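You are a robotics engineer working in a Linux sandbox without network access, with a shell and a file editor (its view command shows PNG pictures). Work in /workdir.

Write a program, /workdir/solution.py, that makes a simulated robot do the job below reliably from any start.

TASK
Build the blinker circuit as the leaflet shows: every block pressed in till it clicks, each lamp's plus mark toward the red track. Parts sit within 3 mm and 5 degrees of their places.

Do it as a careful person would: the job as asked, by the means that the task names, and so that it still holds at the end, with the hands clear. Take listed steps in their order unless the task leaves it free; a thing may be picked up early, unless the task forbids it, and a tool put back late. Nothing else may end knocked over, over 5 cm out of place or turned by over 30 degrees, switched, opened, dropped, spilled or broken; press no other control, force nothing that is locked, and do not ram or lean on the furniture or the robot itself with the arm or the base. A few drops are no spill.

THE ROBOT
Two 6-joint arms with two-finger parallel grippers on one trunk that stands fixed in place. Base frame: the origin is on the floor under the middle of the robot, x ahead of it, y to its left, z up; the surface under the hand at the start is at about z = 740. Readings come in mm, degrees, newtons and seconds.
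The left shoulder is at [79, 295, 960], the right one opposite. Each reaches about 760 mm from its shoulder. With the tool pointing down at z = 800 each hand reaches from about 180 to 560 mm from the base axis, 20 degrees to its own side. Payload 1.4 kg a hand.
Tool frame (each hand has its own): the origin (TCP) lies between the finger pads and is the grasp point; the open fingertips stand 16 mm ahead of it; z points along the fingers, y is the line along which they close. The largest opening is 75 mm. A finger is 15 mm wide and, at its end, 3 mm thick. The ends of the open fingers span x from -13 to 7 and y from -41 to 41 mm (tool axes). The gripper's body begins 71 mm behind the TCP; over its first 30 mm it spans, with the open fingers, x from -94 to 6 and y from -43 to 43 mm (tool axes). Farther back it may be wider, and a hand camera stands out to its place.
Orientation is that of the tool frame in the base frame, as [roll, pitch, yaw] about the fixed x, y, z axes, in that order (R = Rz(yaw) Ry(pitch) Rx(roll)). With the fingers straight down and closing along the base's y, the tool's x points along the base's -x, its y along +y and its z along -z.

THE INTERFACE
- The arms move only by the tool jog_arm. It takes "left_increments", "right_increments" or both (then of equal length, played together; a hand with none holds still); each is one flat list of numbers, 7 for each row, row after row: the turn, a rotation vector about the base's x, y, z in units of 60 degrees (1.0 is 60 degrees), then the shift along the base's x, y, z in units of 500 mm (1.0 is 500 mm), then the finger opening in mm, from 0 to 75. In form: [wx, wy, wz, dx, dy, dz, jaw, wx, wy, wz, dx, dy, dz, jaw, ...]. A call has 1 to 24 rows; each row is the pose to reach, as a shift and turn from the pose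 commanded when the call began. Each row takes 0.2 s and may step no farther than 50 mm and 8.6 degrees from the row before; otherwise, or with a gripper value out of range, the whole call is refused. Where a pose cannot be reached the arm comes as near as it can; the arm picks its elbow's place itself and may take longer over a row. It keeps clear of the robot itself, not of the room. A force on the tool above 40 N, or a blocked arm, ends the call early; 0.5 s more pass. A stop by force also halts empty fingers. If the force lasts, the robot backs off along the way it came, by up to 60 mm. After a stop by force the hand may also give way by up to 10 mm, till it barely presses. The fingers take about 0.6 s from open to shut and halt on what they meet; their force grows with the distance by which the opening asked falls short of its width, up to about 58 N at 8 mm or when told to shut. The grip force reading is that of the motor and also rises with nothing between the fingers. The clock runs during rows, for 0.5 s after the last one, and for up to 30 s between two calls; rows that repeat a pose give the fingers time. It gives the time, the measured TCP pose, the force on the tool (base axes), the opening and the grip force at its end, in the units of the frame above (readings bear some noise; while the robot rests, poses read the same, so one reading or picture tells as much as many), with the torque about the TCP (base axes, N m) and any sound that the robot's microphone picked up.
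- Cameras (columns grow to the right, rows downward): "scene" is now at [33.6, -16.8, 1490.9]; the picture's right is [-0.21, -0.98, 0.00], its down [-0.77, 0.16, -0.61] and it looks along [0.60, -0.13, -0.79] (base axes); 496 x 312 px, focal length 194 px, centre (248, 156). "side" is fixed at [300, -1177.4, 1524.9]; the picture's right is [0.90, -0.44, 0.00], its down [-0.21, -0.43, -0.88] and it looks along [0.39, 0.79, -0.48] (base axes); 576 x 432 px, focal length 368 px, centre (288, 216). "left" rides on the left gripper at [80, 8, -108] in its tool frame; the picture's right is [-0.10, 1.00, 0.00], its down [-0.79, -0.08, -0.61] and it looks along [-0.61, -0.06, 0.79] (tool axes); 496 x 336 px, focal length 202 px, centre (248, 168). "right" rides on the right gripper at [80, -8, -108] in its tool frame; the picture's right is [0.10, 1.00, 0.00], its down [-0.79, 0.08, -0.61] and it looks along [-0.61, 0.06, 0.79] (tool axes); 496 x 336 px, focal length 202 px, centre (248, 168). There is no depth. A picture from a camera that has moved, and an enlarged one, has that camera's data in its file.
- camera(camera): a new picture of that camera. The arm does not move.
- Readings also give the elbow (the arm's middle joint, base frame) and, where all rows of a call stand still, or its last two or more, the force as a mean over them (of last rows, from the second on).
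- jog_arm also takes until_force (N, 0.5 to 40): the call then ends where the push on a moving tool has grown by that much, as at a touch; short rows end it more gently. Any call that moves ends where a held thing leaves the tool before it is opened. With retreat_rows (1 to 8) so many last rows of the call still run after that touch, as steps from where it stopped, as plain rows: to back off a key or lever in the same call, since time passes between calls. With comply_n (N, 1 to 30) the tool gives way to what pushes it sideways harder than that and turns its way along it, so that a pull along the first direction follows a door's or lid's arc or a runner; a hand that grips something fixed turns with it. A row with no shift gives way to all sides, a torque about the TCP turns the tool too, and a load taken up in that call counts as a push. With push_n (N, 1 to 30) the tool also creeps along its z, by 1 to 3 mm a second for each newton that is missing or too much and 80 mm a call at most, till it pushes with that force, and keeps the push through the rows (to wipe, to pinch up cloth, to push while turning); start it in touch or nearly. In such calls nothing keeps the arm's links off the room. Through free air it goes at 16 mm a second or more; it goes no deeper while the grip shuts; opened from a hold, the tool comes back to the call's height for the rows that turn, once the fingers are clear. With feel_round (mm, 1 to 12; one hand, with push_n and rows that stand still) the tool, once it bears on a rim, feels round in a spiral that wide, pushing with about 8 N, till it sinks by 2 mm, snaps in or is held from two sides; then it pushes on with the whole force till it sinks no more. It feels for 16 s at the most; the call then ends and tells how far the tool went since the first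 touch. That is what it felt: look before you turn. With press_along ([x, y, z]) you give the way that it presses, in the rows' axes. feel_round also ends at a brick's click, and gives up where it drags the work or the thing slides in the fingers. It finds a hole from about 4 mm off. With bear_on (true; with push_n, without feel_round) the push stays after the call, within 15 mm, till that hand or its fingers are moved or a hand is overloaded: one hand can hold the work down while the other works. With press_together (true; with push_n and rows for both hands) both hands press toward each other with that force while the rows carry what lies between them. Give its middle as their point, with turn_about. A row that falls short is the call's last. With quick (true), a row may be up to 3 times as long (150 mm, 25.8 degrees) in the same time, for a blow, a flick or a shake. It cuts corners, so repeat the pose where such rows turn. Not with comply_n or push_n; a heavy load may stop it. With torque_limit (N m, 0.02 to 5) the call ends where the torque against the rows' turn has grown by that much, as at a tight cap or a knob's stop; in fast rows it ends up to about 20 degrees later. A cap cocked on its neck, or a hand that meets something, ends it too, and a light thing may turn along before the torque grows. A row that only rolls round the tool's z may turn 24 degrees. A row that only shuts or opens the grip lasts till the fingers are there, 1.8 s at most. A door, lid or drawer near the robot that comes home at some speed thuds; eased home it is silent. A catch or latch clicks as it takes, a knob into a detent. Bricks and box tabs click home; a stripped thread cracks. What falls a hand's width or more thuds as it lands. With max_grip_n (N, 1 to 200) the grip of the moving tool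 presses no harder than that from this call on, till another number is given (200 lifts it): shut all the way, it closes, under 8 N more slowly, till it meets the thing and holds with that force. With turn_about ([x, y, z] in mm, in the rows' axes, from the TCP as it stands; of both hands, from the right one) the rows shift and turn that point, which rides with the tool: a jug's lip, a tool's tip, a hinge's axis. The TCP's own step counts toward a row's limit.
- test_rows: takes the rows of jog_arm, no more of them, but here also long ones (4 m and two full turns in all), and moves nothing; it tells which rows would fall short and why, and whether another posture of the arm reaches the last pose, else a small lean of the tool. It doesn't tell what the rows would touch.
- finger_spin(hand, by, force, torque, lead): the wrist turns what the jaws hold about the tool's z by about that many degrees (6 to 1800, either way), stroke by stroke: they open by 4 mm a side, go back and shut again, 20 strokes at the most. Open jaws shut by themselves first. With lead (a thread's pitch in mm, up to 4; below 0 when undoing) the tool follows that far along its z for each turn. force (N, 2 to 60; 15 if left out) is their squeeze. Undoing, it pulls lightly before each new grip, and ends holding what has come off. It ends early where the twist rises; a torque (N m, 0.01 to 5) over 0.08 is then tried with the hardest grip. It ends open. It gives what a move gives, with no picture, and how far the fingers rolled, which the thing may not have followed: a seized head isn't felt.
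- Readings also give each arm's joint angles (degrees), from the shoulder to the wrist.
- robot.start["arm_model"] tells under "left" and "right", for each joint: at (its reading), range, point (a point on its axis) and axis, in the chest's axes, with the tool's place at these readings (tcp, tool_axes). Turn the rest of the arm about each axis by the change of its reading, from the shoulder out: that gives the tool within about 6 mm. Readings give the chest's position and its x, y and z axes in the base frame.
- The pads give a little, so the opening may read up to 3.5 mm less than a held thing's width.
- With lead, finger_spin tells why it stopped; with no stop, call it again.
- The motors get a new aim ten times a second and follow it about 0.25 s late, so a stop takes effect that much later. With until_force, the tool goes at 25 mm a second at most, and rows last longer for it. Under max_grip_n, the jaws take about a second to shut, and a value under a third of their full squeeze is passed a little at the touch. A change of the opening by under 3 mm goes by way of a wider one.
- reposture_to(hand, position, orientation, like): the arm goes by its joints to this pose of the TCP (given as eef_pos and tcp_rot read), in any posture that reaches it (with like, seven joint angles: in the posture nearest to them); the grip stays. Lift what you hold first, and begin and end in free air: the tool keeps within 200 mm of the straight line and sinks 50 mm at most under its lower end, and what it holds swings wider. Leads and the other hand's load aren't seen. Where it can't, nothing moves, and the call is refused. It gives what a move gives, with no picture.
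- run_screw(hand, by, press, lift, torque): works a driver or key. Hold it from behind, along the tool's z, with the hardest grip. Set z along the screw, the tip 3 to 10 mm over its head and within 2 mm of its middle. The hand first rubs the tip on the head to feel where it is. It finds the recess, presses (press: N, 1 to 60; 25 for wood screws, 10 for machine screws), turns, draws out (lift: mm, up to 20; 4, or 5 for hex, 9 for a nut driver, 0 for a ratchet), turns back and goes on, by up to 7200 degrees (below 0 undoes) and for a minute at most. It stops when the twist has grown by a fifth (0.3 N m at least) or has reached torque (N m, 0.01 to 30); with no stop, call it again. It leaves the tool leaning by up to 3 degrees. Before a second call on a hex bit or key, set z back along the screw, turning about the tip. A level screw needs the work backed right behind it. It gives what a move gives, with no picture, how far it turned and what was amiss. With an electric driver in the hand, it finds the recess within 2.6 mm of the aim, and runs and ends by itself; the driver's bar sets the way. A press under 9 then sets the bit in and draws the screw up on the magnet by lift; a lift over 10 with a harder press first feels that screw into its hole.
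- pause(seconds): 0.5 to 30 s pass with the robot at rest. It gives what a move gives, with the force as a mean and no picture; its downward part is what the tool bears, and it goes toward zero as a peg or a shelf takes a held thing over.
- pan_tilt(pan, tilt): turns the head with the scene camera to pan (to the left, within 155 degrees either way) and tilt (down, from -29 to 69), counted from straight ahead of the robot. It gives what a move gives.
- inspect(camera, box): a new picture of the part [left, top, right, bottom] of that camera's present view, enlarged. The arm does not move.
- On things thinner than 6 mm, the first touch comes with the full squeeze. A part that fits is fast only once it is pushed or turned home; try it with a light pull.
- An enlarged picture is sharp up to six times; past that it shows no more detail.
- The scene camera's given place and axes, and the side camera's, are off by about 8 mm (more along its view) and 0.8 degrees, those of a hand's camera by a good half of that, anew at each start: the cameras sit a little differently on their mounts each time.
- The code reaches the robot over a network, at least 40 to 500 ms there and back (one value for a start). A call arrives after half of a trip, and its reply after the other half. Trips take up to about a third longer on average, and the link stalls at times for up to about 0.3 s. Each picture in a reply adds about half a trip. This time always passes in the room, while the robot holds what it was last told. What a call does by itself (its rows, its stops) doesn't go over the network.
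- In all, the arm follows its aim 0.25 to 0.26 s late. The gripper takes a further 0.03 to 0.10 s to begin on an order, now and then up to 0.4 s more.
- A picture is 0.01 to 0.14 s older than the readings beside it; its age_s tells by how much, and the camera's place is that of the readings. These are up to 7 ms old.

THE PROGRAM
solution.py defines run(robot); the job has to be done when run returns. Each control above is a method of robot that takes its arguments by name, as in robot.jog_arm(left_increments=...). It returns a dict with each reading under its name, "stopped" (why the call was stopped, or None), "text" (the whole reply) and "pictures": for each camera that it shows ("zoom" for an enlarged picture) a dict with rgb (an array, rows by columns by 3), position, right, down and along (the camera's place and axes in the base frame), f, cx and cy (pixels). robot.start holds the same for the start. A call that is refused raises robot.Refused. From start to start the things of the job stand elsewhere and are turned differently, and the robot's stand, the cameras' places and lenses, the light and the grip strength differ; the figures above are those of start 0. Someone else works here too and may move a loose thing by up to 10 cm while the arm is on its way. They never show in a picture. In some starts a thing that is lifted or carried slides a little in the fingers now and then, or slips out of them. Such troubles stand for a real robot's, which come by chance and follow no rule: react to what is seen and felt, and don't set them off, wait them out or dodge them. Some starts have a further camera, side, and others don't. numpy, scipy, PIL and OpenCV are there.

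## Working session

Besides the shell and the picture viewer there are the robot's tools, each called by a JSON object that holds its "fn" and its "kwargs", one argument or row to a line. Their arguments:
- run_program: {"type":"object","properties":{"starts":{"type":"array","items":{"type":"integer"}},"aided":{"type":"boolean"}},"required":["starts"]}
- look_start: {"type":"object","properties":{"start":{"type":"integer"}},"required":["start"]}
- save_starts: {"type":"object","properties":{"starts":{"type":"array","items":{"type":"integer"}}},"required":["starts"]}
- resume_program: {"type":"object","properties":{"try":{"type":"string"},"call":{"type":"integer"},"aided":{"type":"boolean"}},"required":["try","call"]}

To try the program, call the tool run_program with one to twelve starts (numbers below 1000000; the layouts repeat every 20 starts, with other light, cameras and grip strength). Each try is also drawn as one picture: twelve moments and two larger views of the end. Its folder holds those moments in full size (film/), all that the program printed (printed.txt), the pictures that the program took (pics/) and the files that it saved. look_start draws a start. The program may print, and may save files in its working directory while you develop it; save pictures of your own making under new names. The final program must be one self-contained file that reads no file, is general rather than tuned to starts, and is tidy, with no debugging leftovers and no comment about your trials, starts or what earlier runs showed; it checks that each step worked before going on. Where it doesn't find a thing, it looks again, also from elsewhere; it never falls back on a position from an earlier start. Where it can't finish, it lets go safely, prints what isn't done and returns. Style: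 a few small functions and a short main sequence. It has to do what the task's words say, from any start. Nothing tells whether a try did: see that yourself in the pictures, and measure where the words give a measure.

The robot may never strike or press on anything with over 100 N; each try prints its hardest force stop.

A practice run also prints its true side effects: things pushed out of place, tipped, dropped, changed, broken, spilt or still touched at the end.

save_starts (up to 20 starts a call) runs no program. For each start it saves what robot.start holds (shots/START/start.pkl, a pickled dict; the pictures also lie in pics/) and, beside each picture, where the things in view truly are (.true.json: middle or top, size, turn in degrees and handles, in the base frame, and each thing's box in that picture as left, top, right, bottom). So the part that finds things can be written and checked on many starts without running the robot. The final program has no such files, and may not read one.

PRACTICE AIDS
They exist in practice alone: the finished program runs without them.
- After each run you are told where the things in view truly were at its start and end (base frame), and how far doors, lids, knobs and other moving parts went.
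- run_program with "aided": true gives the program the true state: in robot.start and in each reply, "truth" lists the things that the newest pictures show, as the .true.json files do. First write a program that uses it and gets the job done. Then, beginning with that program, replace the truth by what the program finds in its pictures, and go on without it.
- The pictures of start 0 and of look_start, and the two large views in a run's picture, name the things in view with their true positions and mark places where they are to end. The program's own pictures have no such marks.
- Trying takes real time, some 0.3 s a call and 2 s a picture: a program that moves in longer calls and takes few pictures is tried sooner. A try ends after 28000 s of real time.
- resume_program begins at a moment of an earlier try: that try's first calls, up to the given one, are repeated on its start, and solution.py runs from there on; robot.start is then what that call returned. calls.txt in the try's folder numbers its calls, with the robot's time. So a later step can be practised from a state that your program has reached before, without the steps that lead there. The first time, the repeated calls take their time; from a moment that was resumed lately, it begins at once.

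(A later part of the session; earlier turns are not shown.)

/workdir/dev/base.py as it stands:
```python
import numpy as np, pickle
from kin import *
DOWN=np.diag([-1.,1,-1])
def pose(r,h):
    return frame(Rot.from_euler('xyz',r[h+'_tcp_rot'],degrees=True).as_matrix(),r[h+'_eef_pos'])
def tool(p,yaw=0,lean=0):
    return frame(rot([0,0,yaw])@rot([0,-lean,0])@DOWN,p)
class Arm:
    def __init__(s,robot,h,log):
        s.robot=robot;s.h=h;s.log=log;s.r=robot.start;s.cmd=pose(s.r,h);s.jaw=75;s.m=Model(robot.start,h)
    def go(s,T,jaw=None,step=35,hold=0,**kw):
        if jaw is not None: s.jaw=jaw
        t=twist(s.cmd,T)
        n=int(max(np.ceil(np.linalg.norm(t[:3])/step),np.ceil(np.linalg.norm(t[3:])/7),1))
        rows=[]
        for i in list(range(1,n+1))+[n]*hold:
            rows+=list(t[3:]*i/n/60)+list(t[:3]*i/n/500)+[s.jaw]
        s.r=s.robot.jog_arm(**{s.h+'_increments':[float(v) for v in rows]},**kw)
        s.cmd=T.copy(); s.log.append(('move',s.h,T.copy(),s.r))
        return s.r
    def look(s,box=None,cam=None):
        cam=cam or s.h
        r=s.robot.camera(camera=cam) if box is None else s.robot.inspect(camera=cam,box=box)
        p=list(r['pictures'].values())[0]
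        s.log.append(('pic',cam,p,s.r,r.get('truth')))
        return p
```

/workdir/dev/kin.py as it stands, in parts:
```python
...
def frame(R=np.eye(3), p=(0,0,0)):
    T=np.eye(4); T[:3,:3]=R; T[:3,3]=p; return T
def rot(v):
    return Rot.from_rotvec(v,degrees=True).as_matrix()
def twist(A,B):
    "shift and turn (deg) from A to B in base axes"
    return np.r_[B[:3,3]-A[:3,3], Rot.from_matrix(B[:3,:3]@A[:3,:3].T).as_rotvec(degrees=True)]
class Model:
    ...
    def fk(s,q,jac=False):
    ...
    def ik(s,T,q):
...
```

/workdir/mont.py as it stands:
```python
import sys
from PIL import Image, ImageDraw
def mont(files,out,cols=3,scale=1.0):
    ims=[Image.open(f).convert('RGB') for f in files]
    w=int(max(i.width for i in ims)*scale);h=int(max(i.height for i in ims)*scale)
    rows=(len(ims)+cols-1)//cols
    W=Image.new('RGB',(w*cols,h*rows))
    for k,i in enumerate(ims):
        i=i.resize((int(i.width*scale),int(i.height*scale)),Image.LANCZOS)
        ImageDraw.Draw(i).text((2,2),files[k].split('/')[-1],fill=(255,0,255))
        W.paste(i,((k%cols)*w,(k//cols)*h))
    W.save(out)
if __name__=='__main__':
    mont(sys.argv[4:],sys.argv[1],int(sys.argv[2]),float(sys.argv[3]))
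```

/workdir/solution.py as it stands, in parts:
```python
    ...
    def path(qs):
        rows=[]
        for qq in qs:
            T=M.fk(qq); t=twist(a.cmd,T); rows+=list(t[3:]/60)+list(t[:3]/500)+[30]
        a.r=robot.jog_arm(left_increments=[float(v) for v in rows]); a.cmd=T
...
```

View /workdir/pics/m.png

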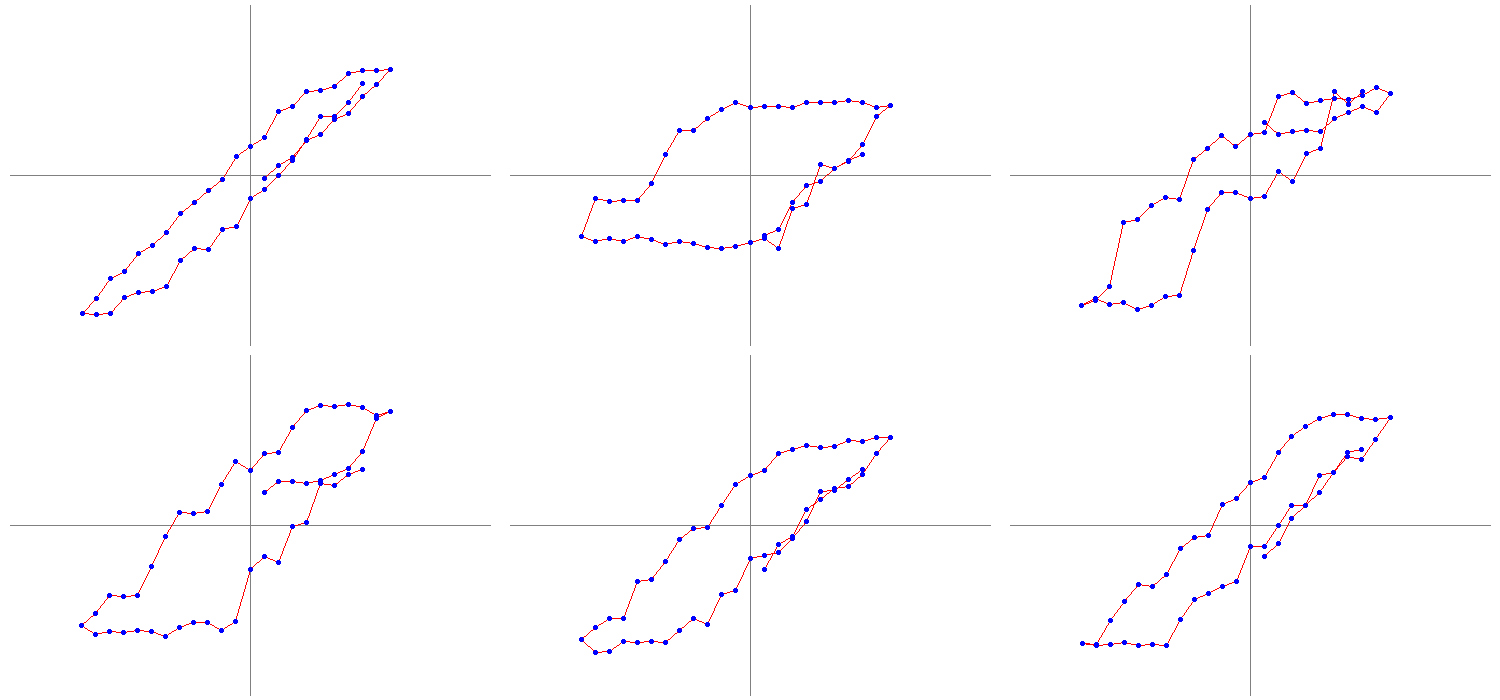

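```bash
cd /workdir; d=runs/005_start8; ls $d/pics | grep png | sed -n '5,30p' | tr '\n' ' '; f=($(ls $d/pics/*.png | sed -n '5,50p')); python3 mont.py pics/m.png 3 1.0 ${f[6]} ${f[7]} ${f[12]} ${f[13]} ${f[18]} ${f[24]} ${f[27]} ${f[28]} ${f[30]}
```

```text
005_left.png 006_zoom.png 011_left.png 014_left.png 015_zoom.png 020_left.png 023_left.png 024_zoom.png 029_left.png 032_left.png 033_zoom.png 038_left.png 041_left.png 042_zoom.png 047_left.png 050_left.png 051_zoom.png 056_left.png 059_left.png 060_zoom.png 065_left.png 068_left.png 069_zoom.png 074_left.png 077_left.png 078_zoom.png 
```

View /workdir/pics/m.png

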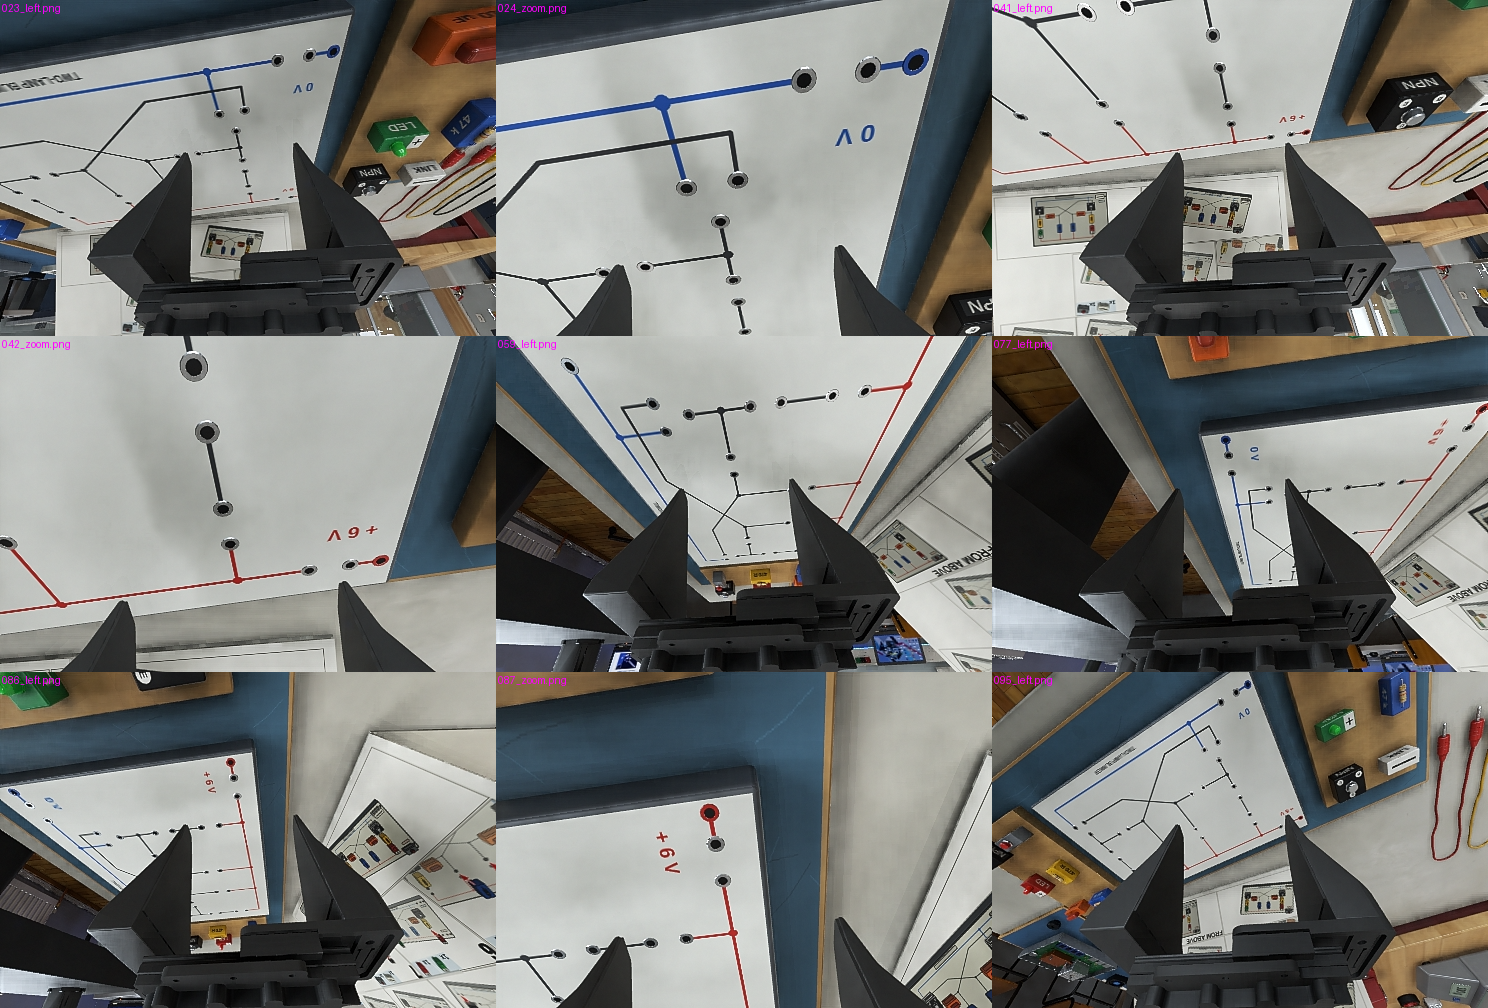

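```bash
cd /workdir; cat > dev/pan.py <<'EOF'
import cv2, numpy as np
from kin import *
from scipy import ndimage
P0=dict(yl=95,yr=-135,ybl=10,ybr=-50,ycl=48,ycr=-88,yk=138,yt=162,xr=94,xb=-92,xl=59,xy=9,xbl=41,xj=-19.5,xt=-49.5,xlow=-78.3,ybend=39.5)
def drawing(p):
    g=type('g',(),p); h=9.5
    soc=[]
    for y in (g.yl,g.yr):
        soc+=[(g.xl+h,y),(g.xl-h,y),(g.xy+h,y),(g.xy-h,y),(g.xt+h,y),(g.xt-h,y+h),(g.xt-h,y-h)]
    for y in (g.ybl,g.ybr): soc+=[(g.xbl+h,y),(g.xbl-h,y)]
    for y in (g.ycl,g.ycr): soc+=[(g.xj,y+h),(g.xj,y-h)]
    for x in (g.xr,g.xb): soc+=[(x,g.yk+h),(x,g.yk-h),(x,g.yt)]
    tr=[[(g.xr,g.yk-h),(g.xr,g.yr),(g.xl+h,g.yr)],[(g.xr,g.yl),(g.xl+h,g.yl)],[(g.xr,g.ybl),(g.xbl+h,g.ybl)],[(g.xr,g.ybr),(g.xbl+h,g.ybr)],
        [(g.xb,g.yk-h),(g.xb,g.yr-h),(g.xt-h,g.yr-h)],[(g.xb,g.yl-h),(g.xt-h,g.yl-h)],[(g.xr,g.yk+h),(g.xr,g.yt)],[(g.xb,g.yk+h),(g.xb,g.yt)],
        [(g.xj,g.yl),(g.xj,g.ycl+h)],[(g.xj,g.yr),(g.xj,g.ycr-h)],[(g.xj,g.ycl-h),(g.xj,g.ybl),(g.xbl-h,g.ybl)],[(g.xj,g.ycr+h),(g.xj,g.ybr),(g.xbl-h,g.ybr)],
        [(g.xj,g.ybl),(g.xt-h,g.ybr),(g.xt-h,g.yr+h)],[(g.xj,g.ybr),(g.xlow,g.ybend),(g.xlow,g.yl+h),(g.xt-h,g.yl+h)]]
    for y in (g.yl,g.yr): tr+=[[(g.xl-h,y),(g.xy+h,y)],[(g.xy-h,y),(g.xt+h,y)]]
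    return np.array(soc),[np.array(t,float) for t in tr]
def cam_pose(p):
    return frame(Rot.from_matrix(np.c_[p['right'],p['down'],p['along']]).as_matrix(),p['position'])
def project(p,C,X):
    Y=(X-C[:3,3])@C[:3,:3]
    z=np.maximum(Y[...,2:],1)
    return Y[...,:2]/z*p['f']+[p['cx']-0.5,p['cy']-0.5]
def sample(img,uv):
    sh=uv.shape[:-1]; m=uv.reshape(sh[0],-1,2).astype('f')
    o=cv2.remap(img,m,None,cv2.INTER_LINEAR,borderValue=(np.nan,)*4)
    return o.reshape(sh+img.shape[2:])
def z0(a): return np.concatenate([a,np.zeros(a.shape[:-1]+(1,))],-1)
def ink(p):
    g=p['rgb'].astype('f').min(2); k=int(max(7,p['f']/202*11))|1
    w=cv2.morphologyEx(cv2.GaussianBlur(g,(0,0),0.7),cv2.MORPH_CLOSE,cv2.getStructuringElement(cv2.MORPH_ELLIPSE,(k,k)))
    return np.clip((w-g)/(w+10),0,1)*np.clip((w/np.percentile(w,95)-0.5)*5,0,1)
def coarse(p,C,tilts=(-6,-3,0,3,6),yaws=range(-12,13,3),r=120):
    soc,tr=drawing(P0); S=2.0
    t=np.zeros((170,113),'f')
    f=lambda a:np.round((a/S+[56,85])*16).astype(np.int32)
    cv2.polylines(t,[f(a) for a in tr],False,1,1,cv2.LINE_8,4)
    for s in soc: cv2.circle(t,tuple(map(int,f(s))),24,1,-1,cv2.LINE_8,4)
    t=cv2.GaussianBlur(t,(0,0),1.5); t-=t.mean()
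    I=ink(p).astype('f'); best=(-1,)
    n=int(r/S)
    g=z0(np.stack(np.meshgrid(np.arange(-56-n,57+n),np.arange(-85-n,85+n)),-1)*S)
    for a in tilts:
      for b in tilts:
        for y in yaws:
            D=frame(rot([0,0,y])@rot([a,b,0])@C[:3,:3],C[:3,3])
            w=cv2.GaussianBlur(np.nan_to_num(sample(I,project(p,D,g))),(0,0),1.2)
            c=cv2.matchTemplate(np.minimum(w,0.15),t,cv2.TM_CCORR)
            _,m,_,l=cv2.minMaxLoc(c)
            if m>best[0]:
                D[:2,3]-=(np.array(l)-n)*S; best=(m,D)
    return best
def track_pts(P):
    soc,tr=drawing(P); X=[];N=[]
    _,tr0=drawing(P0); soc0,_=drawing(P0)
    for t,t0 in zip(tr,tr0):
        for a,b,a0,b0 in zip(t,t[1:],t0,t0[1:]):
            L=np.linalg.norm(b0-a0); d=(b-a)/np.linalg.norm(b-a)
            for s in np.arange(7,L-6,5):
                X.append(a+(b-a)*s/L);N.append([-d[1],d[0]])
    return z0(soc),z0(np.array(X)),z0(np.array(N))
def measure(p,C,P,r):
    g=p['rgb'].astype('f').min(2); soc,X,N=track_pts(P)
    st=0.25; s=np.arange(-r-4,r+4.01,st)
    Tn=np.cross(N,[0,0,1])
    pr=np.mean([sample(g,project(p,C,X[:,None]+s[:,None]*N[:,None]+k*Tn[:,None])) for k in (-1.5,-.75,0,.75,1.5)],0)
    c=ndimage.gaussian_filter1d(pr,0.7/st,axis=1); k=int(3/st)
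    side=np.minimum(np.roll(c,k,1),np.roll(c,-k,1)); hi=np.maximum(np.roll(c,k,1),np.roll(c,-k,1))
    sc=np.nan_to_num((side-c)/(hi+1))*(side>0.8*hi); sc[:,:k+2]=0; sc[:,-k-2:]=0
    i=np.argmax(sc*(1-0.3*(s/(r+1))**2),1); ar=np.arange(len(X)); ok=sc[ar,i]>0.12
    w=np.clip(np.nan_to_num(side[ar,i][:,None]*0.85-pr),0,None)*(np.abs(s-s[i][:,None])<2.6)
    off=(w*s).sum(1)/(w.sum(1)+1e-6); ok&=w.sum(1)>0
    uv=project(p,C,X+off[:,None]*N); t=project(p,C,X+Tn)-project(p,C,X); t/=np.linalg.norm(t,axis=1)[:,None]+1e-9
    n=np.c_[-t[:,1],t[:,0]]
    scale=np.abs(((project(p,C,X+N)-project(p,C,X))*n).sum(1)); ok&=scale>0.4
    lines=(np.nonzero(ok)[0],uv[ok],n[ok])
    g=p['rgb'].astype('f').max(2)
    s=np.arange(-r-6,r+6.01,st*2); G=z0(np.stack(np.meshgrid(s,s),-1)); out=[]
    for j,x in enumerate(soc):
        uv=project(p,C,x+G)
        if np.linalg.norm(uv[0,0]-uv[0,1])<0.3 or np.linalg.norm(uv[0,0]-uv[1,0])<0.3: continue
        pa=sample(g,uv)
        if np.isnan(pa).mean()>0.4: continue
        pa=np.nan_to_num(pa)
        c=cv2.GaussianBlur(pa,(0,0),2); R=np.linalg.norm(G,axis=2)
        i=np.unravel_index(np.argmin(c+1e3*(R>r)),c.shape); d=np.linalg.norm(G-G[i],axis=2)
        ring=pa[(d>4.5)&(d<6)]; wh=np.median(ring)
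        if c[i]>0.5*wh or np.percentile(ring,25)<0.7*wh: continue
        m=G[i]
        for _ in range(3):
            w=np.clip(c[i]*0.7+0.3*wh-pa,0,None)*(np.linalg.norm(G-m,axis=2)<2.6); m=(G*w[...,None]).sum((0,1))/w.sum()
        out.append((j,*project(p,C,x+m)))
    out=np.array(out).reshape(-1,3)
    return lines,(out[:,0].astype(int),out[:,1:])
def resid(p,C,pts,m):
    soc,X,N=pts; (i,uv,n),(j,sv)=m
    return np.r_[((project(p,C,X[i])-uv)*n).sum(1),(project(p,C,soc[j])-sv).ravel()]
def nudge(C,d): return frame(rot(d[3:])@C[:3,:3],C[:3,3]+d[:3])
def refine(p,C,P,radii=(8,5,3,2)):
    from scipy.optimize import least_squares
    pts=track_pts(P)
    for r in radii:
        m=measure(p,C,P,r)
        o=least_squares(lambda d:np.r_[resid(p,nudge(C,d),pts,m),d/[30,30,30,8,8,8]],np.zeros(6),loss='cauchy',f_scale=r/3)
        C=nudge(C,o.x)
    return C,m,resid(p,C,pts,m)
def overlay(p,C,P,m=None,S=2):
    im=cv2.resize(p['rgb'][...,::-1],None,fx=S,fy=S,interpolation=cv2.INTER_CUBIC); soc,X,N=track_pts(P)
    f=lambda uv:tuple(map(int,np.clip((uv+0.5)*S,-9999,9999)))
    for u in project(p,C,np.r_[soc,X]): cv2.circle(im,f(u),1,(0,255,255),-1)
    if m:
        for u in np.r_[m[0][1],m[1][1]]: cv2.circle(im,f(u),1,(0,255,0),-1)
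    return im
EOF
cat > /tmp/a.py <<'EOF'
import sys; sys.path.insert(0,'dev')
from base import *
from pan import *
import time
np.set_printoptions(precision=1,suppress=True,linewidth=200)
PAN=frame(np.eye(3),(426,-20,774)); out=[]
for run in ('005_start13','005_start8'):
  log=pickle.load(open(f'runs/{run}/log.pkl','rb'))
  pics=[e for e in log if e[0]=='pic']
  for h in ('left','right'):
    E=None
    L=[e for e in pics if e[1]==h]
    for k,e in enumerate(L):
        p=e[2]; C0=np.linalg.inv(PAN)@cam_pose(p); t=time.time()
        if k%3==0:
            if E is None: s,C=coarse(p,C0)
            else: s,C=coarse(p,nudge(C0,E),tilts=(-2,0,2),yaws=(-3,0,3),r=20)
        else: C=nudge(C0,E)
        C,m,res=refine(p,C,P0)
        good=np.median(np.abs(res))<0.6
        if good: E=twist(C0,C)
        if k%3==0 or not good: print(run,h,k,twist(C0,C),len(m[0][0]),len(m[1][0]),np.median(np.abs(res)).round(2),round(time.time()-t,1))
        out.append((run,h,k,p,e[3],C,good))
pickle.dump(out,open('/tmp/pnp.pkl','wb'))
EOF
python3 /tmp/a.py
```

```text
005_start13 left 0 [-5.6 -4.2 -9.  -0.5 -3.4 -0.1] 140 4 0.07 1.4
005_start13 left 3 [ -4.9  -6.5 -10.   -1.2  -3.1  -0.1] 166 14 0.1 0.2
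005_start13 left 6 [-4.9 -7.2 -9.9 -1.2 -3.2 -0.3] 151 10 0.12 0.2
005_start13 left 9 [-4.8 -7.7 -8.8 -1.2 -3.3 -0.3] 126 12 0.11 0.2
005_start13 left 12 [-3.7 -7.1 -8.9 -0.9 -3.5 -0.1] 89 11 0.15 0.2/workdir/dev/pan.py:92: RuntimeWarning: invalid value encountered in divide
  w=np.clip(c[i]*0.7+0.3*wh-pa,0,None)*(np.linalg.norm(G-m,axis=2)<2.6); m=(G*w[...,None]).sum((0,1))/w.sum()
Traceback (most recent call last):
  File "/tmp/a.py", line 19, in <module>
    C,m,res=refine(p,C,P0)
            ~~~~~~^^^^^^^^
  File "/workdir/dev/pan.py", line 105, in refine
    o=least_squares(lambda d:np.r_[resid(p,nudge(C,d),pts,m),d/[30,30,30,8,8,8]],np.zeros(6),loss='cauchy',f_scale=r/3)
ValueError: Residuals are not finite in the initial point.
```

```bash
cd /workdir; sed -i 's|m=(G\*w\[...,None\]).sum((0,1))/w.sum()|w[i]+=1e-3; m=(G*w[...,None]).sum((0,1))/w.sum()|' dev/pan.py; python3 /tmp/a.py | awk '{$1="";print}' | sed 's/left/L/;s/right/R/'
```

```text
 L 0 [-5.6 -4.2 -9. -0.5 -3.4 -0.1] 140 4 0.07 1.4
 L 3 [ -4.9 -6.5 -10. -1.2 -3.1 -0.1] 166 14 0.1 0.2
 L 6 [-4.9 -7.2 -9.9 -1.2 -3.2 -0.3] 151 10 0.12 0.2
 L 9 [-4.8 -7.7 -8.8 -1.2 -3.3 -0.3] 126 12 0.11 0.2
 L 12 [-3.7 -7.1 -8.9 -0.9 -3.5 -0.1] 89 11 0.15 0.2
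 L 15 [-4.1 -7.7 -9.3 -1.3 -3.3 -0.3] 109 14 0.16 0.2
 L 18 [-8.3 -8.1 -5.2 -0.7 -3.2 -0.3] 189 11 0.17 0.2
 L 21 [-8.6 -7.1 -9.4 -1.1 -3.2 -0.1] 197 10 0.14 0.2
 L 24 [-8.8 -6.1 -5. -0.8 -3.4 -0.3] 167 11 0.09 0.2
 L 27 [-6.4 -4.1 -2.9 -0.3 -3.4 -0.3] 113 8 0.06 0.2
 L 30 [ -9.4 -7. -12.8 -0.8 -3.4 -0.1] 206 7 0.07 0.2
 L 33 [ -9.7 -8.5 -13.4 -1.3 -2.9 -0.3] 163 9 0.06 0.2
 L 36 [ -6. -8.6 -10.6 -1.4 -2.8 -0.1] 155 5 0.06 0.2
 R 0 [ 5.4 -4.3 5.4 -2.7 2.8 0.7] 174 6 0.13 1.4
 R 3 [ 7.7 -8.1 3. -3.8 2.4 0.7] 160 14 0.15 0.2
 R 6 [ 7.7 -8. 2.9 -3.9 2.4 0.8] 142 8 0.16 0.2
 R 9 [ 6.1 -6.4 2.1 -3.6 2.2 0.6] 137 14 0.14 0.2
 R 12 [ 6.1 -6.6 2. -3.6 2.3 0.4] 88 9 0.12 0.2
 R 15 [ 6.5 -9.2 -0.1 -4.1 1.8 0.8] 105 14 0.14 0.2
 R 18 [ 7.7 -3.4 3.7 -3.5 1.4 0.8] 171 5 0.08 0.2
 R 21 [ 9. -4.9 5.5 -3.7 1.2 0.8] 209 8 0.19 0.2
 R 24 [ 7.5 -1.8 4.3 -3.1 1.6 0.9] 162 7 0.12 0.2
 R 27 [ 9.3 1.2 4.9 -2.6 2.4 1. ] 120 2 0.08 0.2
 R 30 [ 8.2 -4.2 4.6 -3.4 1.7 1. ] 217 8 0.13 0.2
 R 33 [ 9.8 -6. 2.8 -4.2 1.3 1.1] 165 6 0.13 0.2
 R 36 [10.5 -9.4 1.9 -4.3 1.6 0.5] 166 7 0.14 0.2
 L 0 [-2.1 4.9 -0.2 3.6 -0.4 -1.4] 147 18 0.05 1.3
 L 3 [-1.1 6. -3.7 4. -1.2 -1.2] 159 17 0.09 0.2
 L 6 [-1.7 5.7 -4.5 4.1 -1.3 -1.2] 135 16 0.09 0.2
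 L 9 [-2.2 4.9 -4.2 4. -1.1 -0.9] 130 13 0.13 0.2
 L 12 [-2.5 3.8 -4.2 4. -1.1 -0.8] 89 12 0.15 0.2
 L 15 [-1.8 5.5 -6.9 4.1 -1.6 -0.9] 112 17 0.2 0.2
 L 18 [ 7.6 -0.7 2. 3.6 -1.9 -1.4] 188 11 0.18 0.2
 L 21 [ 5.3 2.6 1.4 3.6 -2. -1.3] 206 14 0.14 0.2
 L 24 [ 7.7 0.3 3.8 3.4 -1.7 -1.5] 171 11 0.09 0.2
 L 27 [10.1 -2.4 4.1 3.2 -0.8 -1.6] 127 13 0.07 0.2
 L 30 [ 0.6 2. -1.7 3.8 -1.5 -1.8] 220 10 0.08 0.2
 L 33 [ 1.3 3.1 -3. 3.9 -1.9 -1.7] 172 9 0.06 0.2
 L 36 [ 3.4 6.4 -3.6 4. -1.9 -0.8] 151 8 0.05 0.2
 R 0 [ 1. 1.4 -1.7 -1.4 -1.9 -0.2] 180 16 0.13 1.5
 R 3 [ 2.6 1.9 -2.3 -0.7 -2. -0.2] 173 17 0.15 0.2
 R 6 [ 2.1 2.7 -2.5 -0.8 -2.1 -0.1] 154 14 0.14 0.2
 R 9 [ 1.4 3.5 -2.4 -0.7 -2.2 -0.3] 142 19 0.13 0.2
 R 12 [ 2. 3.2 -2.4 -0.9 -2.4 -0.5] 88 9 0.13 0.2
 R 15 [ 1.5 3. -2.2 -0.5 -2.3 -0.1] 112 17 0.14 0.2
 R 18 [-1.3 7.6 3.5 -1.1 -2.2 -0. ] 166 4 0.1 0.2
 R 21 [-0.4 5.9 0.5 -0.8 -2.4 -0.2] 206 9 0.14 0.2
 R 24 [-1.3 7.3 3.7 -1.2 -2.3 0. ] 175 10 0.13 0.2
 R 27 [ 0.9 8.2 5. -1.5 -1.7 0.1] 130 7 0.11 0.2
 R 30 [-0.8 3.9 -4.4 -1.1 -2.6 0.1] 225 11 0.15 0.2
 R 33 [ 0.1 4.9 -4.9 -0.6 -2.4 0.2] 184 9 0.13 0.2
 R 36 [ 2.6 4.2 -2.1 -0.4 -2. -0.5] 170 9 0.13 0.2
```

```bash
cd /workdir; cat > /tmp/b.py <<'EOF'
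import sys; sys.path.insert(0,'dev')
from base import *
from pan import *
np.set_printoptions(precision=2,suppress=True,linewidth=200)
D=[list(d) for d in pickle.load(open('/tmp/pnp.pkl','rb')) if d[6]]
keys=list(P0); P=dict(P0); free=[k for k in keys if k not in('yl','yr','xj')]
for it in range(3):
    H=0;g=0;allr=[]
    pts=track_pts(P); dp=[track_pts({**P,k:P[k]+0.1}) for k in free]
    for d in D:
        p=d[3]; C,m,r=refine(p,d[5],P,(2,)); d[5]=C
        Jc=np.array([(resid(p,nudge(C,e*0.01),pts,m)-r)/0.01 for e in np.eye(6)]).T
        Jp=np.array([(resid(p,C,q,m)-r)/0.1 for q in dp]).T
        w=1/np.sqrt(1+(r/0.4)**2); Jc*=w[:,None];Jp*=w[:,None]
        Q=np.eye(len(r))-Jc@np.linalg.pinv(Jc)
        H=H+Jp.T@Q@Jp; g=g+Jp.T@Q@(r*w); allr+=list(r)
    x=-np.linalg.solve(H+1e-3*np.eye(len(free)),g)
    for k,v in zip(free,x): P[k]+=v
    print(np.median(np.abs(allr)),{k:round(float(v),2) for k,v in P.items()})
pickle.dump((D,P),open('/tmp/pnp2.pkl','wb'))
acc={}
pts=track_pts(P)
for d in D:
    p=d[3]; C=d[5]; m=measure(p,C,P,2)
    for j,uv in zip(*m[1]):
        ray=C[:3,:3]@np.r_[(uv-[p['cx']-.5,p['cy']-.5])/p['f'],1]; X=C[:3,3]-ray*C[2,3]/ray[2]
        acc.setdefault(j,[]).append(X[:2]-pts[0][j,:2])
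for j in sorted(acc): print(pts[0][j,:2],len(acc[j]),np.median(acc[j],0),end='; ')
EOF
python3 /tmp/b.py
```

```text
0.12379181730308961 {'yl': 95.0, 'yr': -135.0, 'ybl': 10.11, 'ybr': -49.89, 'ycl': 48.05, 'ycr': -87.92, 'yk': 138.07, 'yt': 161.62, 'xr': 92.56, 'xb': -91.66, 'xl': 58.69, 'xy': 8.66, 'xbl': 40.65, 'xj': -19.5, 'xt': -49.55, 'xlow': -78.32, 'ybend': 39.81}
0.058903633471581576 {'yl': 95.0, 'yr': -135.0, 'ybl': 10.12, 'ybr': -49.88, 'ycl': 48.06, 'ycr': -87.89, 'yk': 138.08, 'yt': 161.58, 'xr': 92.44, 'xb': -91.64, 'xl': 58.64, 'xy': 8.62, 'xbl': 40.62, 'xj': -19.5, 'xt': -49.6, 'xlow': -78.31, 'ybend': 39.83}
0.05699840506942007 {'yl': 95.0, 'yr': -135.0, 'ybl': 10.12, 'ybr': -49.87, 'ycl': 48.07, 'ycr': -87.88, 'yk': 138.08, 'yt': 161.58, 'xr': 92.42, 'xb': -91.64, 'xl': 58.63, 'xy': 8.61, 'xbl': 40.61, 'xj': -19.5, 'xt': -49.62, 'xlow': -78.31, 'ybend': 39.83}
[68.13 95.  ] 62 [0.08 0.11]; [49.13 95.  ] 66 [0.05 0.13]; [18.11 95.  ] 77 [0.05 0.09]; [-0.89 95.  ] 92 [0.04 0.11]; [-40.12  95.  ] 63 [0.25 0.06]; [-59.12 104.5 ] 53 [0.2  0.04]; [-59.12  85.5 ] 63 [0.2  0.05]; [  68.13 -135.  ] 51 [0.01 0.18]; [  49.13 -135.  ] 56 [-0.01  0.18]; [  18.11 -135.  ] 72 [0.03 0.14]; [  -0.89 -135.  ] 65 [-0.06  0.15]; [ -40.12 -135.  ] 51 [0.22 0.12]; [ -59.12 -125.5 ] 49 [0.23 0.11]; [ -59.12 -144.5 ] 42 [0.22 0.12]; [50.11 10.12] 62 [ 0.09 -0.05]; [31.11 10.12] 61 [ 0.09 -0.04]; [ 50.11 -49.87] 67 [0.08 0.03]; [ 31.11 -49.87] 81 [0.03 0.03]; [-19.5   57.57] 78 [ 0.13 -0.02]; [-19.5   38.57] 78 [ 0.14 -0.05]; [-19.5  -78.38] 81 [ 0.09 -0.01]; [-19.5  -97.38] 80 [ 0.06 -0.01]; [ 92.42 147.58] 29 [0.25 0.06]; [ 92.42 128.58] 39 [0.25 0.13]; [ 92.42 161.58] 26 [0.21 0.05]; [-91.64 147.58] 40 [0.18 0.03]; [-91.64 128.58] 47 [ 0.17 -0.03]; [-91.64 161.58] 33 [0.17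 0.04]; 
```

```bash
cd /workdir; sed -i 's/^P0=.*/P0=dict(yl=95,yr=-135,ybl=10,ybr=-50,ycl=48,ycr=-88,yk=138,yt=161.5,xr=92,xb=-92,xl=58,xy=8,xbl=40,xj=-20,xt=-50,xlow=-78.8,ybend=39.8)/' dev/pan.py; cat > /tmp/c.py <<'EOF'
import sys; sys.path.insert(0,'dev')
from base import *
from pan import *
from scipy.optimize import least_squares
np.set_printoptions(precision=2,suppress=True,linewidth=200)
D,P=pickle.load(open('/tmp/pnp2.pkl','rb'))
PAN=frame(np.eye(3),(426,-20,774))
data={}
for run in ('005_start13','005_start8'):
  log=pickle.load(open(f'runs/{run}/log.pkl','rb')); st=log[0][1]
  for h in ('left','right'):
    M=Model(st,h); S=[]; cmd=None; ks=[]
    for e in log:
        if e[0]=='move' and e[1]==h: cmd=e[2]
        if e[0]=='pic' and e[1]==h: ks.append(cmd)
    dd=[d for d in D if d[0]==run and d[1]==h]
    K=np.linalg.inv(pose(dd[0][4],h))@cam_pose(dd[0][3])
    Ks=[np.linalg.inv(pose(d[4],h))@cam_pose(d[3]) for d in dd]
    K=frame(Rot.from_matrix([k[:3,:3] for k in Ks]).mean().as_matrix(),np.mean([k[:3,3] for k in Ks],0))
    print('mount',K[:3,3],Rot.from_matrix(K[:3,:3]).as_rotvec(degrees=True),np.std([twist(K,k) for k in Ks],0))
    for d in dd:
        C,m,r=refine(d[3],d[5],P0,(2,))
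        qr=np.array(d[4][h+'_joint angles'])[M.keep]
        T=cam_pose(d[3])@np.linalg.inv(K)
        q,_=M.ik(T,qr); qc,_=M.ik(ks[d[2]],qr)
        S.append((q,qc-q,PAN@C,d[2]))
    data[run,h]=(M,K,S)
pickle.dump(data,open('/tmp/cal.pkl','wb'))
EOF
python3 /tmp/c.py
cat > /tmp/d.py <<'EOF'
import sys; sys.path.insert(0,'dev')
from base import *
from pan import *
from scipy.optimize import least_squares
np.set_printoptions(precision=2,suppress=True,linewidth=200)
data=pickle.load(open('/tmp/cal.pkl','rb'))
def grav(M,q):
    T,J=M.fk(q,True)
    # lever of a weight near the wrist
    c=T[:3,:3]@[-44,0,-120]
    return -(J[2]*180/np.pi+np.cross(J[3:].T,c)[:,2])/400
for key,(M,K,S) in data.items():
    print(key)
    G=[grav(M,s[0]) for s in S]
    for name,use in (('off',[0]),('off+mount',[0,1]),('+sag',[0,1,2]),('+play',[0,1,2,3]),('+base',[0,1,2,4]),('+gain',[0,1,2,5]),('all',[0,1,2,3,4,5])):
        sig=np.array([[3]*6,[4,4,4,.5,.5,.5],[2]*6,[.5]*6,[5,5,5,1,1,1],[.05]*6])*np.isin(range(6),use)[:,None]
        def f(x):
            v=x.reshape(6,6)*sig; out=[]
            for (q,dq,C,k),g in zip(S,G):
                T=nudge(M.fk(q+v[0]+v[2]*g+v[3]*np.tanh(dq/0.3)+v[5]*(q-S[3][0])),np.zeros(6))
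                T=frame(rot(v[4][3:]),v[4][:3])@frame(p=-M.pt[0])@T; T[:3,3]+=M.pt[0]
                T=T@nudge(K,v[1])
                B=frame(p=(0,0,130))
                out.append(twist(T@B,C@B))
            return np.array(out)
        o=least_squares(lambda x:np.r_[(f(x)/[.5,.5,.5,.15,.15,.15]).ravel(),x],np.zeros(36),max_nfev=6)
        print('  ',name,f(o.x).std(0))
        if name in('all',): print(o.x.reshape(6,6)*sig)
EOF
python3 /tmp/d.py
```

```text
mount [  79.62    7.54 -107.94] [-28.55 -31.41  91.76] [0.22 0.31 0.16 0.06 0.08 0.05]
mount [  79.76   -7.63 -106.74] [-30.6  -27.83  81.05] [0.3  0.39 0.31 0.05 0.13 0.1 ]
mount [  79.62    7.73 -107.8 ] [-28.43 -31.43  91.67] [0.18 0.23 0.13 0.05 0.06 0.04]
mount [  79.93   -7.65 -107.11] [-30.49 -27.7   81.05] [0.28 0.22 0.18 0.07 0.07 0.06]
('005_start13', 'left')
   off [2.58 2.8  1.07 0.21 0.22 0.12]
   off+mount [1.16 2.44 1.6  0.26 0.2  0.13]
   +sag [0.84 2.12 1.13 0.23 0.26 0.12]
   +play [0.88 1.9  0.87 0.22 0.28 0.1 ]
   +base [0.49 0.65 0.35 0.08 0.1  0.1 ]
   +gain [1.02 1.29 0.99 0.22 0.25 0.19]
   all [0.37 0.37 0.17 0.07 0.08 0.07]
[[  0.06  -0.12   0.05  -2.91   0.24  -0.14]
 [ -1.25  -2.09   4.34   0.16   0.21   0.07]
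 [ -0.     0.68  -0.22  -0.72   0.08   0.  ]
 [ -0.14  -0.03  -0.02  -0.04  -0.04  -0.02]
 [-13.64   0.41  -3.9    0.    -0.94  -0.01]
 [ -0.    -0.01  -0.    -0.01  -0.01  -0.  ]]
('005_start13', 'right')
   off [1.62 3.76 2.29 0.2  0.24 0.15]
   off+mount [0.73 2.83 1.69 0.23 0.22 0.16]
   +sag [0.64 2.74 1.   0.2  0.25 0.15]
   +play [0.73 2.33 0.81 0.18 0.26 0.15]
   +base [0.55 0.77 0.65 0.09 0.14 0.12]
   +gain [0.95 1.42 0.89 0.21 0.26 0.31]
   all [0.25 0.41 0.25 0.06 0.1  0.07]
[[ 0.24 -0.44  0.18  3.97  0.88 -0.92]
 [-2.95 -1.01  1.34  0.51  0.    0.01]
 [-0.    0.99  0.1  -0.7   0.06 -0.  ]
 [-0.21 -0.09 -0.02 -0.06 -0.08 -0.05]
 [15.76  0.51 -3.52  0.08 -0.99  0.03]
 [ 0.   -0.01 -0.01 -0.02 -0.01 -0.  ]]
('005_start8', 'left')
   off [2.44 2.19 0.95 0.23 0.15 0.14]
   off+mount [0.66 1.07 0.96 0.23 0.13 0.15]
   +sag [0.68 1.02 0.88 0.22 0.12 0.15]
   +play [0.64 0.83 0.6  0.19 0.12 0.11]
   +base [0.5  0.67 0.56 0.09 0.11 0.09]
   +gain [0.54 0.53 0.87 0.21 0.13 0.18]
   all [0.31 0.29 0.3  0.07 0.09 0.06]
[[ 0.66  1.46 -0.27  0.7   2.42 -1.29]
 [ 1.42  4.18  1.75 -0.29  0.14 -0.1 ]
 [ 0.   -0.64  1.06  0.15  0.02 -0.  ]
 [-0.19 -0.07 -0.02 -0.03 -0.06 -0.05]
 [ 4.42 -2.55 -1.55  0.08 -1.36 -0.07]
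 [ 0.    0.01 -0.   -0.01  0.   -0.  ]]
('005_start8', 'right')
   off [1.56 2.62 0.72 0.14 0.17 0.14]
   off+mount [0.75 0.91 0.64 0.16 0.13 0.14]
   +sag [0.6  0.8  0.44 0.13 0.15 0.13]
   +play [0.46 0.61 0.3  0.1  0.14 0.06]
   +base [0.5  0.65 0.36 0.09 0.13 0.13]
   +gain [0.53 0.71 0.41 0.12 0.14 0.13]
   all [0.29 0.34 0.16 0.06 0.1  0.07]
[[ 0.46 -1.08 -0.16 -0.62  1.57  0.21]
 [-5.11 -1.15  1.42  0.04  0.08  0.06]
 [ 0.    1.02  0.1  -0.92  0.04 -0.  ]
 [-0.18 -0.04 -0.01 -0.03 -0.05 -0.03]
 [-4.17  0.46 -3.79  0.16 -0.37  0.05]
 [-0.   -0.01 -0.   -0.01 -0.01 -0.  ]]
```

```bash
cd /workdir; cat > /tmp/d.py <<'EOF'
import sys; sys.path.insert(0,'dev')
from base import *
from pan import *
from scipy.optimize import least_squares
np.set_printoptions(precision=2,suppress=True,linewidth=200)
data=pickle.load(open('/tmp/cal.pkl','rb'))
def grav(M,q):
    T,J=M.fk(q,True)
    c=T[:3,:3]@[-44,0,-120]
    return -(J[2]*180/np.pi+np.cross(J[3:].T,c)[:,2])/400
for key,(M,K,S) in data.items():
    print(key); run,h=key
    log=pickle.load(open(f'runs/{run}/log.pkl','rb'))
    G=[grav(M,s[0]) for s in S]
    def states(w):
        b=np.zeros(6);qp=M.q0;out=[]
        for e in log:
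            if e[0]=='move' and e[1]==h:
                q=np.array(e[3][h+'_joint angles'])[M.keep]; b=np.clip(b+(q-qp)/w,-1,1); qp=q
            if e[0]=='pic' and e[1]==h: out.append(b)
        return [out[s[3]] for s in S]
    for name,B_ in (('none',[s[1]*0 for s in S]),('tanh.3',[np.tanh(s[1]/.3) for s in S]),('tanh.1',[np.tanh(s[1]/.1) for s in S]),('lin',[s[1] for s in S]),('state.1',states(.1)),('state.2',states(.2))):
        sig=np.array([[3]*6,[4,4,4,.5,.5,.5],[2]*6,[.5]*6,[15,15,15,1,1,1]])
        def f(x):
            v=x.reshape(5,6)*sig; out=[]
            for (q,dq,C,k),g,b in zip(S,G,B_):
                T=M.fk(q+v[0]+v[2]*g+v[3]*b)
                T=frame(rot(v[4][3:]),v[4][:3])@frame(p=-M.pt[0])@T; T[:3,3]+=M.pt[0]
                T=T@nudge(K,v[1])
                B=frame(p=(0,0,130))
                out.append(twist(T@B,C@B))
            return np.array(out)
        o=least_squares(lambda x:np.r_[(f(x)/[.5,.5,.5,.15,.15,.15]).ravel(),x],np.zeros(30),max_nfev=5)
        print('  ',name,f(o.x).std(0),(o.x.reshape(5,6)*sig)[3], (o.x.reshape(5,6)*sig)[1,:3])
EOF
python3 /tmp/d.py
```

```text
('005_start13', 'left')
   none [0.49 0.65 0.35 0.08 0.1  0.1 ] [ 0.  0. -0.  0.  0. -0.] [-1.35 -1.91  4.28]
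   tanh.3 [0.4  0.39 0.25 0.06 0.09 0.07] [-0.13 -0.04 -0.02 -0.03 -0.04 -0.01] [-1.44 -2.09  3.79]
   tanh.1 [0.4  0.42 0.25 0.07 0.1  0.07] [-0.1  -0.04 -0.01 -0.02 -0.02 -0.01] [-1.48 -2.08  3.82]
   lin [0.41 0.42 0.23 0.07 0.09 0.07] [-0.28 -0.05 -0.04 -0.05 -0.06 -0.03] [-1.45 -2.11  3.75]
   state.1 [0.3  0.35 0.26 0.07 0.08 0.06] [-0.12 -0.04 -0.02 -0.02 -0.06 -0.05] [-1.02 -2.1   4.27]
   state.2 [0.32 0.36 0.26 0.07 0.08 0.06] [-0.11 -0.04 -0.02 -0.02 -0.06 -0.04] [-1.08 -2.07  4.3 ]
('005_start13', 'right')
   none [0.55 0.76 0.65 0.09 0.14 0.12] [ 0.  0. -0. -0.  0.  0.] [-3.74 -1.19 -0.47]
   tanh.3 [0.31 0.43 0.37 0.06 0.12 0.08] [-0.21 -0.09 -0.03 -0.07 -0.08 -0.07] [-3.24 -0.85  0.46]
   tanh.1 [0.32 0.46 0.39 0.06 0.12 0.09] [-0.14 -0.08 -0.02 -0.06 -0.08 -0.06] [-3.22 -0.88  0.71]
   lin [0.29 0.42 0.31 0.06 0.12 0.08] [-0.52 -0.09 -0.05 -0.11 -0.15 -0.1 ] [-3.15 -0.83  0.76]
   state.1 [0.41 0.54 0.45 0.07 0.13 0.1 ] [-0.11 -0.08  0.02 -0.04 -0.11 -0.07] [-3.46 -0.96 -0.22]
   state.2 [0.42 0.56 0.44 0.08 0.12 0.1 ] [-0.11 -0.07  0.03 -0.03 -0.11 -0.07] [-3.57 -1.   -0.48]
('005_start8', 'left')
   none [0.5  0.67 0.56 0.09 0.11 0.09] [ 0. -0.  0. -0.  0.  0.] [1.   4.52 0.49]
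   tanh.3 [0.36 0.27 0.32 0.08 0.1  0.06] [-0.18 -0.08 -0.01 -0.03 -0.06 -0.05] [1.4  4.26 1.96]
   tanh.1 [0.35 0.3  0.35 0.08 0.1  0.07] [-0.12 -0.07 -0.01 -0.03 -0.04 -0.04] [1.49 4.23 1.73]
   lin [0.37 0.27 0.28 0.08 0.1  0.06] [-0.43 -0.07 -0.03 -0.05 -0.08 -0.08] [1.35 4.28 2.05]
   state.1 [0.43 0.36 0.3  0.08 0.09 0.08] [-0.09 -0.08  0.02 -0.03 -0.05 -0.04] [1.3  4.31 0.5 ]
   state.2 [0.43 0.37 0.31 0.08 0.1  0.08] [-0.1  -0.08  0.02 -0.02 -0.05 -0.03] [1.3  4.31 0.64]
('005_start8', 'right')
   none [0.5  0.65 0.36 0.09 0.13 0.13] [ 0. -0.  0. -0.  0. -0.] [-5.14 -1.25  1.02]
   tanh.3 [0.34 0.34 0.22 0.06 0.11 0.06] [-0.18 -0.04 -0.02 -0.04 -0.06 -0.03] [-5.23 -1.06  0.92]
   tanh.1 [0.35 0.36 0.23 0.06 0.11 0.07] [-0.13 -0.04 -0.01 -0.03 -0.03 -0.02] [-5.07 -1.05  1.12]
   lin [0.33 0.36 0.19 0.06 0.11 0.06] [-0.43 -0.04 -0.03 -0.06 -0.12 -0.06] [-5.29 -1.06  0.92]
   state.1 [0.35 0.43 0.27 0.06 0.1  0.08] [-0.12 -0.03 -0.   -0.02 -0.11 -0.07] [-4.93 -1.08  1.08]
   state.2 [0.38 0.47 0.25 0.07 0.1  0.09] [-0.11 -0.03  0.01 -0.02 -0.11 -0.08] [-4.98 -1.13  1.04]
```

```bash
cd /workdir; cat > /tmp/a.py <<'EOF'
import sys; sys.path.insert(0,'dev')
from base import *
np.set_printoptions(precision=2,suppress=True,linewidth=200)
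for run in ('005_start13','005_start8'):
  log=pickle.load(open(f'runs/{run}/log.pkl','rb'))
  st=log[0][1]
  for h in ('left','right'):
    M=Model(st,h); R=[]
    for e in log:
        if e[0]=='move' and e[1]==h:
            r=e[3]; qr=np.array(r[h+'_joint angles'])[M.keep]
            qc,err=M.ik(e[2],qr)
            _,J=M.fk(qr,True); J=J.copy(); J[:3]*=180/np.pi/1000
            R.append((J,qc-qr,np.array(r[h+'_contact_force']),np.array(r[h+'_wrist_torque'])))
    for name,fn in (('force only',lambda J:np.linalg.pinv(J[:3].T)),('full',lambda J:np.linalg.inv(J.T)[:3]),('first3',lambda J:np.c_[np.linalg.inv(J[:3,:3].T),np.zeros((3,3))])):
        A=np.vstack([-fn(J)*u for J,u,F,T in R]); b=np.concatenate([F for J,u,F,T in R])
        k=np.linalg.lstsq(A,b,rcond=None)[0]; print(run,h,name,k*57.3,np.std(A@k-b).round(2),np.std(b).round(2))
    A=np.vstack([-np.linalg.inv(J.T)[3:]*u for J,u,F,T in R]); b=np.concatenate([T for J,u,F,T in R])
    k=np.linalg.lstsq(A,b,rcond=None)[0]; print('   torque',k*57.3,np.std(A@k-b).round(2),np.std(b).round(2))
EOF
python3 /tmp/a.py
```

```text
005_start13 left force only [ 44.18  22.61 109.7   -5.39 -10.18 -55.22] 1.82 2.83
005_start13 left full [32.46 41.51 10.03  7.66 17.93  1.87] 1.39 2.83
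005_start13 left first3 [34.84 19.58 36.03  0.    0.    0.  ] 1.97 2.83
   torque [-7.92  0.18 -0.62  2.31  4.79  2.76] 0.03 0.06
005_start13 right force only [ 49.51  22.44 130.28   3.3    7.01   4.09] 1.61 2.84
005_start13 right full [ 42.41  41.6   16.91  13.67 -34.12   2.46] 1.05 2.84
005_start13 right first3 [38.63 14.69 46.64  0.    0.    0.  ] 1.87 2.84
   torque [-3.35 -0.08  0.17  1.78  3.25  3.4 ] 0.03 0.05
005_start8 left force only [ 24.28  27.63 177.69  21.11 -10.59  64.44] 1.52 3.04
005_start8 left full [34.11 37.04 26.15  0.47 11.11  0.94] 1.03 3.04
005_start8 left first3 [32.9  13.96 59.5   0.    0.    0.  ] 1.8 3.04
   torque [-4.64  0.02  0.03  1.72  3.98  3.16] 0.03 0.05
005_start8 right force only [ 33.18  24.61 139.9   11.83 -20.04 -42.59] 1.57 2.73
005_start8 right full [25.59 41.68 19.73  7.1  47.89 -3.54] 0.96 2.73
005_start8 right first3 [26.35 17.4  47.09  0.    0.    0.  ] 1.75 2.73
   torque [-3.81  0.21 -0.53  2.46  3.62  3.89] 0.03 0.05
```

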